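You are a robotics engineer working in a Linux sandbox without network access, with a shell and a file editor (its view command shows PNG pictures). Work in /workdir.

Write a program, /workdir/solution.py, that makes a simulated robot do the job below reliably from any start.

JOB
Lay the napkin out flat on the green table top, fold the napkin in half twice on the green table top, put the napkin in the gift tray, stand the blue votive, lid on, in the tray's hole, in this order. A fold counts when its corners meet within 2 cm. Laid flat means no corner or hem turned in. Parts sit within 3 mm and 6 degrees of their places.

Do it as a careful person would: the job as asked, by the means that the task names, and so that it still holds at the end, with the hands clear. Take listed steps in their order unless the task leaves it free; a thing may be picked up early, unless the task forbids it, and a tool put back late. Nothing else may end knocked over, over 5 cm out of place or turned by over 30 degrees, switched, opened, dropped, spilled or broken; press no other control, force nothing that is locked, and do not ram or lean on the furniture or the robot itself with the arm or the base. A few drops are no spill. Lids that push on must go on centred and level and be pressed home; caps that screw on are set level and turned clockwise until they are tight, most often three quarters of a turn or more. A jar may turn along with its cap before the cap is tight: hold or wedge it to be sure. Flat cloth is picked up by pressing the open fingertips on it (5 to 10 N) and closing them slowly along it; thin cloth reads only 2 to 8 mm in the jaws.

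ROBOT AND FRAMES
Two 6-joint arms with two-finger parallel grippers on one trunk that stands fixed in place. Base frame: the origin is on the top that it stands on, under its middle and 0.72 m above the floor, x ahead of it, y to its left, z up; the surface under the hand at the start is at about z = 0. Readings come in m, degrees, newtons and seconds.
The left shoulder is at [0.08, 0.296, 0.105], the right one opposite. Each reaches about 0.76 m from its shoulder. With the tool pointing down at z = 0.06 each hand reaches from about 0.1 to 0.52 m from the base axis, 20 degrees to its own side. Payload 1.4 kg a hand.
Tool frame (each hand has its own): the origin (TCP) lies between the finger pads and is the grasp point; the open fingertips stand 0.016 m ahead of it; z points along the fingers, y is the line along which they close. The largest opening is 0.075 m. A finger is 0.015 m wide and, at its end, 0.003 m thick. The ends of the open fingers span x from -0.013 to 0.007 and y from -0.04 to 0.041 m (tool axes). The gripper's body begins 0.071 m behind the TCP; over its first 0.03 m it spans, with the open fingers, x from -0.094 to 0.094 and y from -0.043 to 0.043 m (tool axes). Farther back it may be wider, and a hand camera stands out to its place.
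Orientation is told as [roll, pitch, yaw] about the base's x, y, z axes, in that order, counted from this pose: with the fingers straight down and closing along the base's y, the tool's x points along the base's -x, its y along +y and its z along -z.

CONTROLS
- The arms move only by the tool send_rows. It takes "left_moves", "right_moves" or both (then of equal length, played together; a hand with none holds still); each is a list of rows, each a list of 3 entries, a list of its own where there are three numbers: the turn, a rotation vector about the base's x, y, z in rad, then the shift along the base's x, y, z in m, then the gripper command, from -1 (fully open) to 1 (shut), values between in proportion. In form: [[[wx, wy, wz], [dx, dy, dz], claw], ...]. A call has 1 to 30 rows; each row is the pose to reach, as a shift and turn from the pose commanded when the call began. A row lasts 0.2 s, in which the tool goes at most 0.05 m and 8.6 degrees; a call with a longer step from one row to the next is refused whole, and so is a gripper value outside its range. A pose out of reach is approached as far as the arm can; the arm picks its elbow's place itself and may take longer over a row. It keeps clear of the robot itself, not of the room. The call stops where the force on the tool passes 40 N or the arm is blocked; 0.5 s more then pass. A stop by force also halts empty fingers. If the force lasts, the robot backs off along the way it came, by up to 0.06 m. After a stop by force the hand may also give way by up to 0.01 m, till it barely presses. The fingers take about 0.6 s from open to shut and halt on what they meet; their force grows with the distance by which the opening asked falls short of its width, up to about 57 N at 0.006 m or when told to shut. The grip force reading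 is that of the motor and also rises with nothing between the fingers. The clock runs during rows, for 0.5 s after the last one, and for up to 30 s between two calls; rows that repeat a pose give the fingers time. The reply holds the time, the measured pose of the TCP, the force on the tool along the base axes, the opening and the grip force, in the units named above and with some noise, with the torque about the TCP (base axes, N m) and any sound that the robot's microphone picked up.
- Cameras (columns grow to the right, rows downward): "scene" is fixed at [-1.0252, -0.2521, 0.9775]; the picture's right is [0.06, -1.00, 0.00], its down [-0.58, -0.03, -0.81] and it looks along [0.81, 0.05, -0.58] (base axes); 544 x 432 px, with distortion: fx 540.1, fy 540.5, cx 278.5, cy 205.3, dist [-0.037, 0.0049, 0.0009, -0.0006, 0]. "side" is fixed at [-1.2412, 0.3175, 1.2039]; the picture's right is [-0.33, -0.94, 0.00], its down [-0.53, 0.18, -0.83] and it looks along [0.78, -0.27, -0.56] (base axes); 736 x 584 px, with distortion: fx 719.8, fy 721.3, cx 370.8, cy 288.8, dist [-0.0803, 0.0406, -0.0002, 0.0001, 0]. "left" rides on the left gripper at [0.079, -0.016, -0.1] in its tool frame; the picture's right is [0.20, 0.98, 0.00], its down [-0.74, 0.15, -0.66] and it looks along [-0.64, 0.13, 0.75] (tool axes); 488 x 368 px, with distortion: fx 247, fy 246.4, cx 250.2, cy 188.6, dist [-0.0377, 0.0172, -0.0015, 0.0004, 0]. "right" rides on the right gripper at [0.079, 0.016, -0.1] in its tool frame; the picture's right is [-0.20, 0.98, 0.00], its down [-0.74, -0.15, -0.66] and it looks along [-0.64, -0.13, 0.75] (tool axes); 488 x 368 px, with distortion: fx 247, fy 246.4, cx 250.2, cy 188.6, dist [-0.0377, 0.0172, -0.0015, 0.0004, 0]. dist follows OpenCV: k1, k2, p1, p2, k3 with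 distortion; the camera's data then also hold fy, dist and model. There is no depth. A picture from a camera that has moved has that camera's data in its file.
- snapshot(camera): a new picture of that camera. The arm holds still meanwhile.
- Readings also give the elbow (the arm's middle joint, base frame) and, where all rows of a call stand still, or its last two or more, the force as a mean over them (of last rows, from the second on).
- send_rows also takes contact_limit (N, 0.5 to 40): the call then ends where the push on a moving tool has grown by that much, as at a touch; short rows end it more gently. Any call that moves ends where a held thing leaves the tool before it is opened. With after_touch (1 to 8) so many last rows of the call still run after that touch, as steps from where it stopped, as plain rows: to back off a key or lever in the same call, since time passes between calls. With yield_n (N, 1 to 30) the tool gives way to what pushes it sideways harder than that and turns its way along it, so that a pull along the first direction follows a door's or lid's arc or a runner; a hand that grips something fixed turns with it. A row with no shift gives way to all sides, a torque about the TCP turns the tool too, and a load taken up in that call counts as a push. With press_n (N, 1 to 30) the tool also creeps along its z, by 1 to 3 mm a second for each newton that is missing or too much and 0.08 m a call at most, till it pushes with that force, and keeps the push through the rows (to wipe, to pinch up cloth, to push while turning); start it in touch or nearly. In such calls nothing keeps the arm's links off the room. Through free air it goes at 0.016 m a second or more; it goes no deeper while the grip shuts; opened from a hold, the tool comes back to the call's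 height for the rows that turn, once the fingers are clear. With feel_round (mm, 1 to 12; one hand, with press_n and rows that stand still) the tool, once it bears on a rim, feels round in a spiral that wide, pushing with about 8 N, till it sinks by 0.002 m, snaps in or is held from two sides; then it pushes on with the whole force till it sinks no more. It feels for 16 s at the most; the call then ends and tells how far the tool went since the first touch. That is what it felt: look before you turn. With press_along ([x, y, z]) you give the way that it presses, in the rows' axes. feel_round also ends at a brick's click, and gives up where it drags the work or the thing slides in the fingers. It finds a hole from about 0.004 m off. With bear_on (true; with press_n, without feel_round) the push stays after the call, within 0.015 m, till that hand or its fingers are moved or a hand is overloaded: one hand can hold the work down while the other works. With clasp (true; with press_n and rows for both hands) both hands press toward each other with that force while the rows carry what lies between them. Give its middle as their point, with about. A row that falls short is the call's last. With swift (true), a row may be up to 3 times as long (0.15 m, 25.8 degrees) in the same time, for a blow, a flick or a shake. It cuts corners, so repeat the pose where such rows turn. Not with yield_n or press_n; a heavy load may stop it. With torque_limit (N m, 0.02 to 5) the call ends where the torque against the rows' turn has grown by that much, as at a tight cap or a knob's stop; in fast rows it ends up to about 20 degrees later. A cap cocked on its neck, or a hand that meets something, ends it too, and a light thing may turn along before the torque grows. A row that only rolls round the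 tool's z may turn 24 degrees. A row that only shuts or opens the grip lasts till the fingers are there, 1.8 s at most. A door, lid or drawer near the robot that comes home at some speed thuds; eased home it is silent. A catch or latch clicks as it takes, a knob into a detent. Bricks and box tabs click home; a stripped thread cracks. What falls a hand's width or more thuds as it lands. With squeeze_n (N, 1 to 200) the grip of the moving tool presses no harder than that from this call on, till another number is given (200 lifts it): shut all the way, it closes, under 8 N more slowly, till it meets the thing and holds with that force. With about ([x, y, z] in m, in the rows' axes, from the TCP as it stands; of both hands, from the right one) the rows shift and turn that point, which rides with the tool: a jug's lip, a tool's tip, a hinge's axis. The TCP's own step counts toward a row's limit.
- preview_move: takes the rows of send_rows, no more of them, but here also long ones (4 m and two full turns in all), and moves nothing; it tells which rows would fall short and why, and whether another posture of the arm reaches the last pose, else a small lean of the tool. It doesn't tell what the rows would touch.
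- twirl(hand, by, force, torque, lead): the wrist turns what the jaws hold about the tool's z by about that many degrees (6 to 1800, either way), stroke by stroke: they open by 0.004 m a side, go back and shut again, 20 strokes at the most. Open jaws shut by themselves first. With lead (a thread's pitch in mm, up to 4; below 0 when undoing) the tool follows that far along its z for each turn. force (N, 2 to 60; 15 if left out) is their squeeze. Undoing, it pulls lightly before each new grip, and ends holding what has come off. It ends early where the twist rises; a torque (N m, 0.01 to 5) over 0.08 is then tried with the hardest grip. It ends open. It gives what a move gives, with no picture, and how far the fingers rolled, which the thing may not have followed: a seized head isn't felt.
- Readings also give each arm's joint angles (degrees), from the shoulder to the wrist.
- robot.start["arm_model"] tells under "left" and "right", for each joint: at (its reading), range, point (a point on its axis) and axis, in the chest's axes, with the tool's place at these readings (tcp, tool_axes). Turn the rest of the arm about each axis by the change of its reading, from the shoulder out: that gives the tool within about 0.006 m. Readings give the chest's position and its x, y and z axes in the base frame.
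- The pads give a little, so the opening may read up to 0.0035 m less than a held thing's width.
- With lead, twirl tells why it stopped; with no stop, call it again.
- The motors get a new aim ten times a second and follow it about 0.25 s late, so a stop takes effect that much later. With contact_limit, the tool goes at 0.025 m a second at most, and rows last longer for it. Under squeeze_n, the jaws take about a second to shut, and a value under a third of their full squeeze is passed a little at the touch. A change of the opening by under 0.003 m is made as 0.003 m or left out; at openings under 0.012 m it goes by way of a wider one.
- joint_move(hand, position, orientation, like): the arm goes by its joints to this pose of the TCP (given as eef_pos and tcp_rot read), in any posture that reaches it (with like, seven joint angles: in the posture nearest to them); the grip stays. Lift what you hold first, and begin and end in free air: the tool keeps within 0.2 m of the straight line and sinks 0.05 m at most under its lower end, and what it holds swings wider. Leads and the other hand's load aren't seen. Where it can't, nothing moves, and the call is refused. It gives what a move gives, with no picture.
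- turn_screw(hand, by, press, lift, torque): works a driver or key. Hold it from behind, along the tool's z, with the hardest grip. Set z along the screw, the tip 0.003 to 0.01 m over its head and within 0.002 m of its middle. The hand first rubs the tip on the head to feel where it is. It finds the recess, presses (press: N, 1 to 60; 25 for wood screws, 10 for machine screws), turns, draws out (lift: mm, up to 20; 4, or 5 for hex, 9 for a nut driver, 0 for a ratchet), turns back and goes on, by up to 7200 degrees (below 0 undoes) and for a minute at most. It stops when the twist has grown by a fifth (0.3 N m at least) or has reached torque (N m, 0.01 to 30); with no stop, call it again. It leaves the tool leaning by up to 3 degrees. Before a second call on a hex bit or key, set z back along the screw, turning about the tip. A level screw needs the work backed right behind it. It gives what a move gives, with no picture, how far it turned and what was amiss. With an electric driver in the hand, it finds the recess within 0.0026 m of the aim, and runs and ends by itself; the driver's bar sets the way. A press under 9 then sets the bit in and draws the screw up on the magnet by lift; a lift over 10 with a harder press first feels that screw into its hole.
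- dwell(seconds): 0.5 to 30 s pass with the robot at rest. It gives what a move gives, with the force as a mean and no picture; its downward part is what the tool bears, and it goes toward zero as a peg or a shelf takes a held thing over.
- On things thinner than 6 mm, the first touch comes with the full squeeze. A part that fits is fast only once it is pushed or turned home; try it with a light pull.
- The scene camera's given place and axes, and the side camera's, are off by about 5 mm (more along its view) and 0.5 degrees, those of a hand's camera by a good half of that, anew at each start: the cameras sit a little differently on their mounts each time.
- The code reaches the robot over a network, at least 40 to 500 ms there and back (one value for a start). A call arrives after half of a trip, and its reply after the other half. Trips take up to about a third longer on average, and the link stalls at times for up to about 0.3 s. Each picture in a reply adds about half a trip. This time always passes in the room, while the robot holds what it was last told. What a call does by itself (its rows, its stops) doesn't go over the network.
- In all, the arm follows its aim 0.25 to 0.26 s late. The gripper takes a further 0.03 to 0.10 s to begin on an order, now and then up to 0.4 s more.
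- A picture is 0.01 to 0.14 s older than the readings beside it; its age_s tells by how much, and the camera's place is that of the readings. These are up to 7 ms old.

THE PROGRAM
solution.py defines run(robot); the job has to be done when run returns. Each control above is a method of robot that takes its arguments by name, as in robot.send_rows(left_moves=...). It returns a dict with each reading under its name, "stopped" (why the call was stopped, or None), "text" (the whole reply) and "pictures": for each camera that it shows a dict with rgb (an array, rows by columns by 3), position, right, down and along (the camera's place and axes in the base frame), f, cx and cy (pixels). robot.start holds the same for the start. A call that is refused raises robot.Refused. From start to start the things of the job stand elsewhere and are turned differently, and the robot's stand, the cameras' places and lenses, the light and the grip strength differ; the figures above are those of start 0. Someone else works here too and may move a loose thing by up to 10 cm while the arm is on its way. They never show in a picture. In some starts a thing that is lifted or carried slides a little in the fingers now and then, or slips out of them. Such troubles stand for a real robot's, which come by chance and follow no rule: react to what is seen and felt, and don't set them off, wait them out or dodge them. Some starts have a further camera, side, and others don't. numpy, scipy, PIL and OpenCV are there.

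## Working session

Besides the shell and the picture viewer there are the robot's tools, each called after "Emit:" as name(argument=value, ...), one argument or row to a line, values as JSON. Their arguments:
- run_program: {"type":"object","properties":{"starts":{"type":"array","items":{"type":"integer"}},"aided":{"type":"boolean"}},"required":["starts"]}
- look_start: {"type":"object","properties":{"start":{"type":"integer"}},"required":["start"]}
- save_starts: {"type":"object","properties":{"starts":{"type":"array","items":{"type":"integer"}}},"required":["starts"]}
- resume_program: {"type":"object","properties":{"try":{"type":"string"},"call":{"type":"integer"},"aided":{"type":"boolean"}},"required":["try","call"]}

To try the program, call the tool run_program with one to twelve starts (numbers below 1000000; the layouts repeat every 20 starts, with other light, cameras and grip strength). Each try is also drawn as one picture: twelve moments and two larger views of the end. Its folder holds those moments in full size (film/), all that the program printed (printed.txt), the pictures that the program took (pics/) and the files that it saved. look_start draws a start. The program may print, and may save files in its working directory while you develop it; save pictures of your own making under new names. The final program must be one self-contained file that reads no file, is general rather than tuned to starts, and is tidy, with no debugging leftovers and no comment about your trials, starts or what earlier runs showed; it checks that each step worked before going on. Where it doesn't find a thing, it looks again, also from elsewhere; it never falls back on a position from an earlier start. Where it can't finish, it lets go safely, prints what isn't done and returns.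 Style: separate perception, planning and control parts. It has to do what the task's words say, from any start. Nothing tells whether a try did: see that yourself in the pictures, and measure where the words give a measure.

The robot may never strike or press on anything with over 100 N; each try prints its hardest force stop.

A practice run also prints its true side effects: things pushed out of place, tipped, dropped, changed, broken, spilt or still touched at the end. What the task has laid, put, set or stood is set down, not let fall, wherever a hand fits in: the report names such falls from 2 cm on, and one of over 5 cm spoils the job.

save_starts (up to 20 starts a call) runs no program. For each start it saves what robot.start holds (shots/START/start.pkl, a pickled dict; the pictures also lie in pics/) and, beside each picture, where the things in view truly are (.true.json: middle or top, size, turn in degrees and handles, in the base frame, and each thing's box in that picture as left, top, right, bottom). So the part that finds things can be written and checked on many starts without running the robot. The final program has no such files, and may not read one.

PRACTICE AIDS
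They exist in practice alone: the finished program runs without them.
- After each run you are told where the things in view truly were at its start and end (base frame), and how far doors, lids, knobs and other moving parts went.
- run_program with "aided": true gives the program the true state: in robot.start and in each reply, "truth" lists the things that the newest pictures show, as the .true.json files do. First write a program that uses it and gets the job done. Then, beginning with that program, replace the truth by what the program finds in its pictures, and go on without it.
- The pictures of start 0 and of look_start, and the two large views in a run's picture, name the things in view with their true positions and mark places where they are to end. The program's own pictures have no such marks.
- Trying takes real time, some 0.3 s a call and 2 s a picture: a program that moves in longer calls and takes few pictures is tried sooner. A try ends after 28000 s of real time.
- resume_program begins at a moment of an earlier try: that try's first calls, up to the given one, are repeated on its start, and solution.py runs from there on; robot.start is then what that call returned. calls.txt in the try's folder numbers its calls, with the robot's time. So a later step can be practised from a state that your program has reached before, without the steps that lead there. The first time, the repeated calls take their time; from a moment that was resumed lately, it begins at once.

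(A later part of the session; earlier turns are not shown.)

View /workdir/view/a.png

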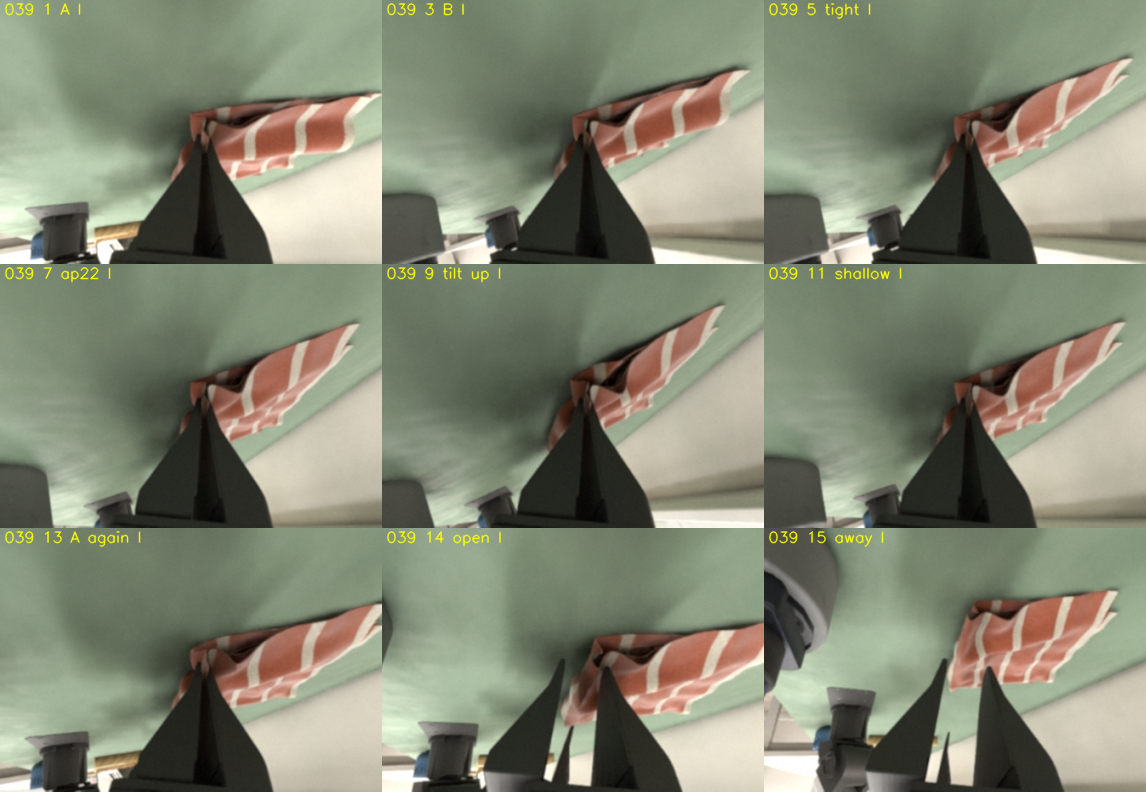

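```bash
cd /workdir; wc -l src/*.py lib/*.py; ls runs | tail -5
```

```text
    71 src/a_head.py
   245 src/b_kin.py
   175 src/c_motion.py
    82 src/d_camera.py
    46 src/e_viewplan.py
   106 src/f_colour.py
   122 src/g_calib.py
    58 src/h_eyes.py
   176 src/i_cloth.py
   101 src/j_grip.py
    88 src/k_flatplan.py
   144 src/m_hands.py
    51 src/p_job.py
    28 lib/cam.py
    22 lib/cview.py
    38 lib/dev.py
    22 lib/draw.py
    56 lib/exp.py
    40 lib/fake.py
     7 lib/hs.py
     9 lib/last.py
    51 lib/posefit.py
    78 lib/rob.py
    17 lib/show.py
    19 lib/sv.py
    11 lib/tv.py
   118 lib/x.py
  1981 total
035_start4
036_start4
037_start4
038_start4
039_start4
```

```bash
cd /workdir; cat src/a_head.py src/b_kin.py src/c_motion.py
```

```text
import itertools

import cv2
import numpy as np
from scipy import ndimage
from scipy.optimize import least_squares
from scipy.spatial.distance import cdist
from scipy.spatial.transform import Rotation

HANDS = ("left", "right")
OTHER = {"left": "right", "right": "left"}
SIGN = {"left": 1, "right": -1}
JOINTS = [0, 1, 3, 4, 5, 6]        # the readings list one more joint, which is fixed
TOOL_DOWN = np.diag([-1.0, 1.0, -1.0])
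UP = np.array([0.0, 0.0, 1.0])
TIP = np.array([-0.002, 0.0, 0.016])   # middle of the fingertips, tool frame
FINGER_WIDTH = 0.015
FULL_OPENING = 0.075


class Unfinished(Exception):
    """A step of the job could not be done."""


def turn(vector):
    return Rotation.from_rotvec(vector).as_matrix()


def turn_vector(matrix):
    return Rotation.from_matrix(matrix).as_rotvec()


def unit(v):
    v = np.asarray(v, float)
    return v / (np.linalg.norm(v) + 1e-12)


def heading(angle):
    return np.array([np.cos(angle), np.sin(angle)])


def bearing(v):
    return float(np.arctan2(v[1], v[0]))


def wrap(angle, period=2 * np.pi):
    return (angle + period / 2) % period - period / 2


def at_height(xy, z):
    return np.array([xy[0], xy[1], z], float)


def tool_axes(yaw, lean=(0.0, 0.0)):
    """Fingers down, turned by yaw, then leant so that they point toward `lean` (its length in rad)."""
    return turn([lean[1], -lean[0], 0.0]) @ turn(UP * yaw) @ TOOL_DOWN


def yaw_of(axes):
    """The yaw of the tool once its lean is taken out."""
    tilt = unit(np.cross(-UP, axes[:, 2])) * np.arccos(np.clip(-axes[2, 2], -1, 1))
    return bearing(-(turn(-tilt) @ axes)[:, 0])


def claw_for(opening):
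    return float(np.clip(1.0 - 2.0 * opening / FULL_OPENING, -1.0, 1.0))


def tip_over(xy, z, axes):
    """Where the middle of the fingertips is when their lowest part is above `xy` at height z."""
    return at_height(xy, z) + axes[:, 0] * np.clip(axes[2, 0] / 0.2, -1, 1) * FINGER_WIDTH / 2
class Chain:
    """Kinematics of one arm, and the balls that stand for its links. Joint angles may be stacks."""

    # centre (tool frame) and radius: fingers, their rails, the gripper's body and the camera
    HAND_BALLS = np.array([
        [0.002, 0.024, -0.022, 0.022], [0.002, -0.024, -0.022, 0.022],
        [-0.020, 0.050, -0.055, 0.025], [-0.020, -0.050, -0.055, 0.025],
        [-0.075, 0.045, -0.068, 0.020], [-0.075, -0.045, -0.068, 0.020],
        [-0.044, 0.000, -0.095, 0.048], [0.083, 0.0, -0.106, 0.028], [0.035, 0.0, -0.112, 0.018]])

    def __init__(self, model, chest):
        self.rest = np.radians(np.array(model["at"])[JOINTS])
        limits = np.radians(np.array(model["range"])[JOINTS])
        self.low, self.high = limits[:, 0], limits[:, 1]
        self.points = np.array(model["point"])[JOINTS] + chest
        axes = np.array(model["axis"])[JOINTS]
        self.axes = axes / np.linalg.norm(axes, axis=1, keepdims=True)
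        self.skew = np.array([np.cross(np.eye(3), a) for a in self.axes])
        self.skew2 = self.skew @ self.skew
        self.tcp = np.array(model["tcp"]) + chest
        u, _, vt = np.linalg.svd(np.array(model["tool_axes"]).T)
        self.tool = u @ vt
        self.foot = self.points[0][:2]
        self.sense = np.sign(self.axes[0, 2])        # the two arms count their turns in opposite ways
        shoulder, elbow, wrist, motor, roll = self.points[1:]
        outward = unit(self.axes[4] * (self.axes[4] @ (motor - roll)))
        balls = [(shoulder + (elbow - shoulder) * s, 0.04, 1) for s in (0.2, 0.45, 0.7)]
        balls += [(elbow, 0.055, 1)] + [(elbow + (wrist - elbow) * s, 0.045, 2) for s in (0.35, 0.7)]
        balls += [(wrist, 0.042, 2), (motor + 0.02 * outward, 0.046, 3), (roll, 0.04, 4)]
        balls += [(self.tcp + self.tool @ b[:3], b[3], 5) for b in self.HAND_BALLS]
        self.ball_centre, self.ball_radius, self.ball_link = (np.array(column) for column in zip(*balls))
        self.ball_finger = np.isin(np.arange(len(balls)), len(balls) - len(self.HAND_BALLS) + np.arange(2))

    def frames(self, q):
        """The turn and shift of each link from where it is at the model's readings."""
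        change = (q - self.rest)[..., None, None]
        spins = np.eye(3) + np.sin(change) * self.skew + (1 - np.cos(change)) * self.skew2
        slides = self.points[:, :, None] - spins @ self.points[:, :, None]
        turns, shifts = spins.copy(), slides.copy()
        for i in range(1, 6):
            shifts[..., i, :, :] = shifts[..., i - 1, :, :] + turns[..., i - 1, :, :] @ slides[..., i, :, :]
            turns[..., i, :, :] = turns[..., i - 1, :, :] @ spins[..., i, :, :]
        return turns, shifts[..., 0]

    def pose(self, q):
        turns, shifts = self.frames(q)
        return turns[..., 5, :, :] @ self.tcp + shifts[..., 5, :], turns[..., 5, :, :] @ self.tool

    def state(self, q, base=0.0):
        """TCP, tool axes, a point and the direction of each joint's axis, and the balls' centres."""
        turns, shifts = self.frames(q)
        shifts = shifts + base
        points = (turns @ self.points[:, :, None])[..., 0] + shifts
        axes = (turns @ self.axes[:, :, None])[..., 0]
        balls = (turns[..., self.ball_link, :, :] @ self.ball_centre[:, :, None])[..., 0] + shifts[..., self.ball_link, :]
        hand = turns[..., 5, :, :]
        return hand @ self.tcp + shifts[..., 5, :], hand @ self.tool, points, axes, balls


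class Room:
    """What the links must keep off: the table, the wall with its sill, the mast and the arms' feet."""

    SILL_DEPTH, WALL_GAP = 0.058, 0.012
    MAST_FOOT_RADIUS = 0.05

    def __init__(self, table_back, feet):
        self.table_back = table_back
        posts = [([0.0, 0.0, 0.03], [-0.17, 0.0, 0.56], 0.03), (np.zeros(3), UP * 0.04, self.MAST_FOOT_RADIUS)]
        posts += [(at_height(f, 0.0), at_height(f, 0.11), 0.06) for f in feet]
        self.roots, self.tops, self.radii = (np.array(column, float) for column in zip(*posts))
        self.margins = np.r_[0.003, 0.008, [0.022] * len(posts)]

    def gaps(self, centres):
        """Room left between each centre and each obstacle, and the direction that leads away from it."""
        span, offset = self.tops - self.roots, centres[..., None, :] - self.roots
        offset = offset - span * np.clip(np.sum(offset * span, -1) / np.sum(span * span, -1), 0, 1)[..., None]
        length = np.linalg.norm(offset, axis=-1)
        rise = np.clip((centres[..., 2] - 0.075) / 0.07, 0, 1)        # under the sill there is room up to the wall
        depth = self.WALL_GAP + (self.SILL_DEPTH - self.WALL_GAP) * rise * rise * (3 - 2 * rise)
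        slope = (self.SILL_DEPTH - self.WALL_GAP) * 6 * rise * (1 - rise) / 0.07
        planes = np.stack([centres[..., 2], self.table_back - depth - centres[..., 0]], -1)
        normals = np.stack([np.broadcast_to(UP, centres.shape), [-1.0, 0.0, 0.0] - slope[..., None] * UP], -2)
        return (np.concatenate([planes, length - self.radii], -1) - self.margins,
                np.concatenate([normals, offset / length[..., None]], -2))


class Arm:
    """One arm in true joint angles: the motors' readings plus the calibrated offsets."""

    LIMIT_MARGIN = np.radians(2.0)
    OWN_MARGIN, NEIGHBOUR_MARGIN = 0.022, 0.008

    def __init__(self, model, chest):
        self.chain = Chain(model, chest)
        self.offset, self.base = np.zeros(6), np.zeros(3)
        self.room = None

    def limits(self):
        """The joints' ranges, less the postures that are stretched out or folded back."""
        low = np.maximum(self.chain.low + self.LIMIT_MARGIN, np.radians([-180, -42, 32, -180, 15, -180]))
        high = np.minimum(self.chain.high - self.LIMIT_MARGIN, np.radians([180, 180, 165, 180, 165, 180]))
        return low + self.offset, high + self.offset

    def read_pose(self, q):
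        return self.chain.pose(q - self.offset)

    def tip(self, q):
        position, axes = self.chain.pose(q)
        return position + self.base + axes @ TIP, axes

    def balls(self, q):
        return self.chain.state(q, self.base)[4]

    def facing(self, xy):
        """The yaw at which the hand faces away from its own foot."""
        return bearing(np.asarray(xy[:2]) - self.chain.foot)

    def easy_axes(self, point, yaw):
        """Tool axes at that yaw, leant away from the foot as far as the wrist needs at that place."""
        outward, outreach = heading(self.facing(point)), np.linalg.norm(point[:2] - self.chain.foot)
        lean = outward * np.clip(2.6 * (point[2] - 0.14) + 2.4 * max(outreach - 0.36, 0.0), 0.0, 1.3)
        lean[0] = max(lean[0], min(5.0 * (point[0] - self.room.table_back + 0.21), 1.0))
        return tool_axes(yaw, lean)

    def guess(self, point):
        return np.r_[self.chain.sense * self.facing(point), np.radians([15.0, 95.0, 70.0, 90.0, 0.0])]

    def _gaps(self, balls, neighbour):
        """For the balls from the forearm on: room left to each obstacle, and the way out."""
        chain = self.chain
        moving, upper = chain.ball_link >= 2, chain.ball_link == 1
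        centres, radii = balls[..., moving, :], chain.ball_radius[moving, None]
        gaps, away = self.room.gaps(centres)
        gaps[..., chain.ball_finger[moving], 0] = 1.0        # the fingers may touch the table
        own_reach = np.where(chain.ball_link[moving, None] == 5, chain.ball_radius[upper] + self.OWN_MARGIN, -1.0)
        obstacles = [(balls[..., None, upper, :], own_reach)]
        if neighbour is not None:
            obstacles.append((neighbour[..., None, :, :], chain.ball_radius + self.NEIGHBOUR_MARGIN))
        for others, reach in obstacles:
            apart = centres[..., None, :] - others
            length = np.linalg.norm(apart, axis=-1)
            gaps = np.concatenate([gaps, length - reach], -1)
            away = np.concatenate([away, apart / length[..., None]], -2)
        return gaps - radii, away

    def clearance(self, q, neighbour):
        """The least room that each posture leaves; `neighbour` holds the other arm's balls."""
        _, _, points, _, balls = self.chain.state(q, self.base)
        facing = self.chain.sense * q[..., 0]
        outreach = (points[..., 5, :2] - self.chain.foot) * np.stack([np.cos(facing), np.sin(facing)], -1)
        return np.minimum(self._gaps(balls, neighbour)[0].min((-1, -2)), outreach.sum(-1) - 0.06)

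    def room_beside(self, q, neighbour):
        """The room between this arm's links and the other arm's balls."""
        apart = np.linalg.norm(self.balls(q)[..., None, :] - neighbour[..., None, :, :], axis=-1)
        return (apart - self.chain.ball_radius[:, None] - self.chain.ball_radius).min((-1, -2))

    def reach(self, point, axes):
        """Joint angles for a stack of tool axes with the fingertips at `point` (one, or a stack), and which of them do it."""
        low, high = self.limits()
        q = np.tile(self.guess(np.reshape(point, (-1, 3)).mean(0)), (len(axes), 1))
        q[:, 5] = wrap(q[0, 0] - self.chain.sense * np.arctan2(-axes[:, 0, 1], axes[:, 1, 1]))
        for _ in range(14):
            q = np.clip(q, low, high)
            position, tool, points, spins, _ = self.chain.state(q, self.base)
            tip = position + tool @ TIP
            error = np.c_[point - tip, 0.2 * turn_vector(axes @ np.swapaxes(tool, 1, 2))]
            slopes = np.concatenate([np.cross(spins, tip[:, None] - points), 0.2 * spins], -1)
            step = np.linalg.solve(slopes @ np.swapaxes(slopes, 1, 2) + 1e-5 * np.eye(6), slopes @ error[..., None])[..., 0]
            q = q + step * np.minimum(1.0, 0.5 / (np.abs(step).max(1, keepdims=True) + 1e-12))
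        return np.clip(q, low, high), np.linalg.norm(error, axis=1) < 0.001

    def follow(self, point, wanted, q, neighbour, stiff=1.0):
        """Joint angles near q that put the fingertips at `point`, with the tool as near to `wanted` as
        limits and obstacles allow. Returns them with the miss in metres."""
        chain, (low, high) = self.chain, self.limits()
        moving, weight = np.nonzero(chain.ball_link >= 2)[0], 0.006 * stiff

        def linearise(q):
            position, axes, points, spins, balls = chain.state(q, self.base)
            tip = position + axes @ TIP
            gaps, away = self._gaps(balls, neighbour)
            near = np.nonzero(gaps < 0.03)
            ball = moving[near[0]]
            pushes = np.sum(np.cross(spins, balls[ball, None] - points) * away[near][:, None], -1)
            pushes *= np.arange(6) <= chain.ball_link[ball, None]
            error = np.r_[point - tip, weight * turn_vector(wanted @ axes.T)]
            slopes = np.vstack([np.cross(spins, tip - points).T, weight * spins.T])
            gaps = np.r_[0.5 * gaps[near], 3 * (q - low), 3 * (high - q)]
            pushes = np.vstack([0.5 * pushes, 3 * np.eye(6), -3 * np.eye(6)])
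            return error @ error + np.sum(np.minimum(gaps, 0) ** 2), error, slopes, gaps, pushes

        damping, state = 2e-6, linearise(q)
        for _ in range(40):
            cost, error, slopes, gaps, pushes = state
            active = gaps < 0
            for _ in range(6):
                J = np.vstack([slopes, pushes[active]])
                step = np.linalg.solve(J.T @ J + damping * np.eye(6), J.T @ np.r_[error, -gaps[active]])
                before, active = active, gaps + pushes @ step < 0
                if np.array_equal(before, active):
                    break
            size = np.abs(step).max()
            step *= min(1.0, 0.15 / (size + 1e-12))
            trial = linearise(q + step)
            if trial[0] < cost:
                q, state, damping = q + step, trial, max(damping / 3, 2e-6)
            else:
                damping *= 8
            if size < 5e-4:
                break
        return q, float(np.linalg.norm(state[1][:3]) - 2 * min(state[3].min(), 0.0))

    def route(self, start, goal, neighbour, floor):
        """Postures through which straight moves of the joints lead to `goal`, clear of everything and
        with the fingers above `floor`; None if none are found."""
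        def room(q):
            tip, axes = self.tip(q)
            return np.minimum(self.clearance(q, neighbour), tip[..., 2] - 0.04 * np.abs(axes[..., 2, 1]) - floor)

        def clear(a, b, samples):
            share = np.linspace(0, 1, samples + 2)[1:-1, None, None]
            allowed = np.minimum(room(a), 0) * (1 - share[..., 0]) + np.minimum(room(b), 0) * share[..., 0] - 0.003
            return np.all(room(a + (b - a) * share) > allowed, axis=0)

        def length(a, b):
            return np.linalg.norm((b - a) * [1.3, 1.0, 1.0, 0.8, 0.8, 0.6], axis=-1)

        if clear(start[None], goal[None], 30)[0]:
            return [goal]
        random = np.random.default_rng(0)
        for spread in (0.25, 0.45, 0.8):
            vias = start + (goal - start) * random.uniform(0, 1, (400, 1)) + random.normal(0, spread, (400, 6))
            vias = np.clip(vias, *self.limits())
            vias = vias[room(vias) > 0.005]
            vias = vias[np.argsort(length(start, vias) + length(vias, goal))][:150]
            if not len(vias):
                continue
            first, last = vias[clear(start[None], vias, 12)], vias[clear(vias, goal[None], 12)]
            pairs = sorted(((a, b) for a in first[:15] for b in last[:15]),
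                           key=lambda p: length(start, p[0]) + length(*p) + length(p[1], goal))
            for a, b in pairs[:60]:
                if clear(np.array([start, a, b]), np.array([a, b, goal]), 30).all():
                    return [a, b, goal]
        return None
class Move:
    """A goal for one hand: fingertip place, tool axes and opening; what is left out stays."""

    def __init__(self, point=None, axes=None, opening=None):
        self.point = None if point is None else np.asarray(point, float)
        self.axes, self.opening = axes, opening


class Motion:
    """Turns goals into rows, sends them and keeps track of what is commanded."""

    ROW_SHIFT, ROW_TURN, CALL_ROWS = 0.046, np.radians(8.2), 30

    def __init__(self, robot, model):
        self.robot = robot
        self.reply = robot.start
        chest = np.array(robot.start["chest position"])
        self.arms = {h: Arm(model[h], chest) for h in HANDS}
        self.commanded = {h: self.read_joints(h) for h in HANDS}
        self.opening = {h: FULL_OPENING for h in HANDS}

    def reading(self, hand, name):
        return np.array(self.reply[f"{hand}_{name}"], float)

    def read_joints(self, hand):
        """The joint readings, refined by the TCP's reading, which has the finer steps."""
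        chain = self.arms[hand].chain
        q = np.radians(self.reading(hand, "joint angles")[JOINTS])
        position, _, points, spins, _ = chain.state(q)
        J = np.cross(spins, position - points).T
        return q + J.T @ np.linalg.solve(J @ J.T + 0.005 * np.eye(3), self.reading(hand, "eef_pos") - position)

    def joints(self, hand):
        return self.read_joints(hand) + self.arms[hand].offset

    def aimed_joints(self, hand):
        return self.commanded[hand] + self.arms[hand].offset

    def tip(self, hand):
        return self.arms[hand].tip(self.joints(hand))

    def aim(self, hand):
        return self.arms[hand].tip(self.aimed_joints(hand))

    def balls(self, hand):
        return self.arms[hand].balls(self.aimed_joints(hand))

    def plan(self, goals, speed=0.18, least_rows=1, start=None):
        """Rows (true joint angles, opening) for each hand along straight legs through its goals,
        and the worst miss on the way."""
        goals = {h: g if isinstance(g, list) else [g] for h, g in goals.items()}
        latest = {h: self.aimed_joints(h) for h in HANDS} | (start or {})
        paths = {h: [(latest[h], self.opening[h])] for h in goals}
        wanted = {h: self.arms[h].tip(latest[h]) for h in goals}
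        worst = 0.0
        for leg in range(max(len(g) for g in goals.values())):
            legs, count = {}, least_rows
            for hand, moves in goals.items():
                move = moves[leg] if leg < len(moves) else Move()
                point, axes = wanted[hand]
                end = (point if move.point is None else move.point, axes if move.axes is None else move.axes)
                axes_at, angle = self._swing(self.arms[hand], point, axes, *end)
                opening = paths[hand][-1][1]
                legs[hand] = (point, end[0], axes_at, opening, opening if move.opening is None else move.opening)
                count = max(count, np.linalg.norm(end[0] - point) / (0.2 * speed), 1.05 * angle / self.ROW_TURN)
                wanted[hand] = end
            count = int(np.ceil(count - 1e-6))
            for share in np.arange(1, count + 1) / count:
                row = {}
                for hand, (a, b, axes_at, open_a, open_b) in legs.items():
                    neighbour = self.arms[OTHER[hand]].balls(latest[OTHER[hand]])
                    latest[hand], miss = self.arms[hand].follow(a + (b - a) * share, axes_at(share), latest[hand], neighbour)
                    row[hand] = (latest[hand], open_a + (open_b - open_a) * share)
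                    worst = max(worst, miss)
                self._append(paths, row)
        return {h: p[1:] for h, p in paths.items()}, worst

    @staticmethod
    def _swing(arm, start, start_axes, end, end_axes):
        """The tool's axes along a leg, turning the way that the wrist's roll allows, and the angle."""
        def split(point, axes):
            tilt = unit(np.cross(-UP, axes[:, 2])) * np.arccos(np.clip(-axes[2, 2], -1, 1))
            facing = arm.facing(point)
            return tilt, facing + wrap(yaw_of(axes) - facing)
        (tilt_a, yaw_a), (tilt_b, yaw_b) = split(start, start_axes), split(end, end_axes)

        def axes_at(share):
            return turn(tilt_a + (tilt_b - tilt_a) * share) @ tool_axes(yaw_a + (yaw_b - yaw_a) * share)
        return axes_at, float(np.hypot(np.linalg.norm(tilt_b - tilt_a), yaw_b - yaw_a))

    def _append(self, paths, row):
        """Adds a row, in as many parts as the limits on one step ask for."""
        for parts in range(1, 200):
            shares = np.linspace(0, 1, parts + 1)
            steps = {h: np.array([paths[h][-1][0] + (q - paths[h][-1][0]) * s for s in shares]) for h, (q, _) in row.items()}
            poses = [self.arms[h].read_pose(steps[h]) for h in row]
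            if all(np.linalg.norm(np.diff(p, axis=0), axis=1).max() <= self.ROW_SHIFT
                   and np.linalg.norm(turn_vector(r[1:] @ np.swapaxes(r[:-1], 1, 2)), axis=1).max() <= self.ROW_TURN
                   for p, r in poses):
                break
        for hand, (_, opening) in row.items():
            before = paths[hand][-1][1]
            paths[hand] += list(zip(steps[hand][1:], before + (opening - before) * shares[1:]))

    def play(self, paths, rest=0, **options):
        """Sends the rows; returns why they were stopped, or None."""
        paths = {h: p + [p[-1]] * rest for h, p in paths.items()}
        for first in range(0, len(next(iter(paths.values()))), self.CALL_ROWS):
            rows, part = {}, {h: p[first:first + self.CALL_ROWS] for h, p in paths.items()}
            for hand, path in part.items():
                arm = self.arms[hand]
                p0, r0 = arm.chain.pose(self.commanded[hand])
                poses = [(*arm.read_pose(q), opening) for q, opening in path]
                rows[f"{hand}_moves"] = [[turn_vector(r @ r0.T).tolist(), (p - p0).tolist(), claw_for(opening)]
                                         for p, r, opening in poses]
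            self.reply = self.robot.send_rows(**rows, **options)
            stopped = self.reply["stopped"]
            for hand, path in part.items():
                self.commanded[hand] = path[-1][0] - self.arms[hand].offset
                self.opening[hand] = path[-1][1]
                if "press_n" not in options and not stopped and self._astray(hand):
                    stopped = "fell short"
            if stopped or "press_n" in options:
                self.commanded.update({h: self.read_joints(h) for h in part})
            if stopped:
                return stopped
        return None

    def _astray(self, hand):
        (point, axes), (aim, aim_axes) = self.tip(hand), self.aim(hand)
        return np.linalg.norm(point - aim) > 0.018 or np.linalg.norm(turn_vector(axes @ aim_axes.T)) > 0.1

    def go(self, goals, speed=0.18, least_rows=1, **options):
        """Moves the fingertips along straight legs."""
        paths, miss = self.plan(goals, speed, least_rows)
        return "out of reach" if miss > 0.015 else self.play(paths, **options)

    def travel(self, postures, opening=None, floor=0.085):
        """Moves hands through free air to postures, rising first if they are low; both at once where that is safe."""
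        low = {h: Move(at_height(self.aim(h)[0], floor + 0.01)) for h in postures if self.aim(h)[0][2] < floor}
        rises = self.plan(low, speed=0.22)[0] if low else {}
        latest = {h: rises[h][-1][0] if h in rises else self.aimed_joints(h) for h in HANDS}
        for order in (list(postures), list(postures)[::-1]):
            paths = self._in_turn(order, dict(latest), postures, opening, floor)
            if paths:
                break
        else:
            return "no way"
        if len(paths) == 2:
            (first, lead), (second, follow) = paths.items()
            for delay in range(0, len(lead) + 2, 2):
                paths = self._padded({first: lead, second: follow[:1] * delay + follow})
                q, others = (np.array([row[0] for row in paths[h]]) for h in (first, second))
                if self.arms[first].room_beside(q, self.arms[second].balls(others))[1:-1].min(initial=1.0) > 0.012:
                    break
        count = len(next(iter(rises.values()), []))
        return self.play({h: rises.get(h, path[:1] * count) + path[1:] for h, path in paths.items()}, rest=1)

    def _in_turn(self, order, latest, postures, opening, floor):
        """The rows by which the hands reach their postures one after the other; None if there is no way."""
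        paths = {h: [(latest[h], self.opening[h])] for h in order}
        for hand in order:
            neighbour = self.arms[OTHER[hand]].balls(latest[OTHER[hand]])
            route = self.arms[hand].route(latest[hand], postures[hand], neighbour, floor)
            if route is None:
                return None
            for via in route:
                self._append(paths, {hand: (via, self.opening[hand] if opening is None else opening)})
            latest[hand] = postures[hand]
        return paths

    @staticmethod
    def _padded(paths):
        count = max(len(path) for path in paths.values())
        return {h: path + path[-1:] * (count - len(path)) for h, path in paths.items()}
```

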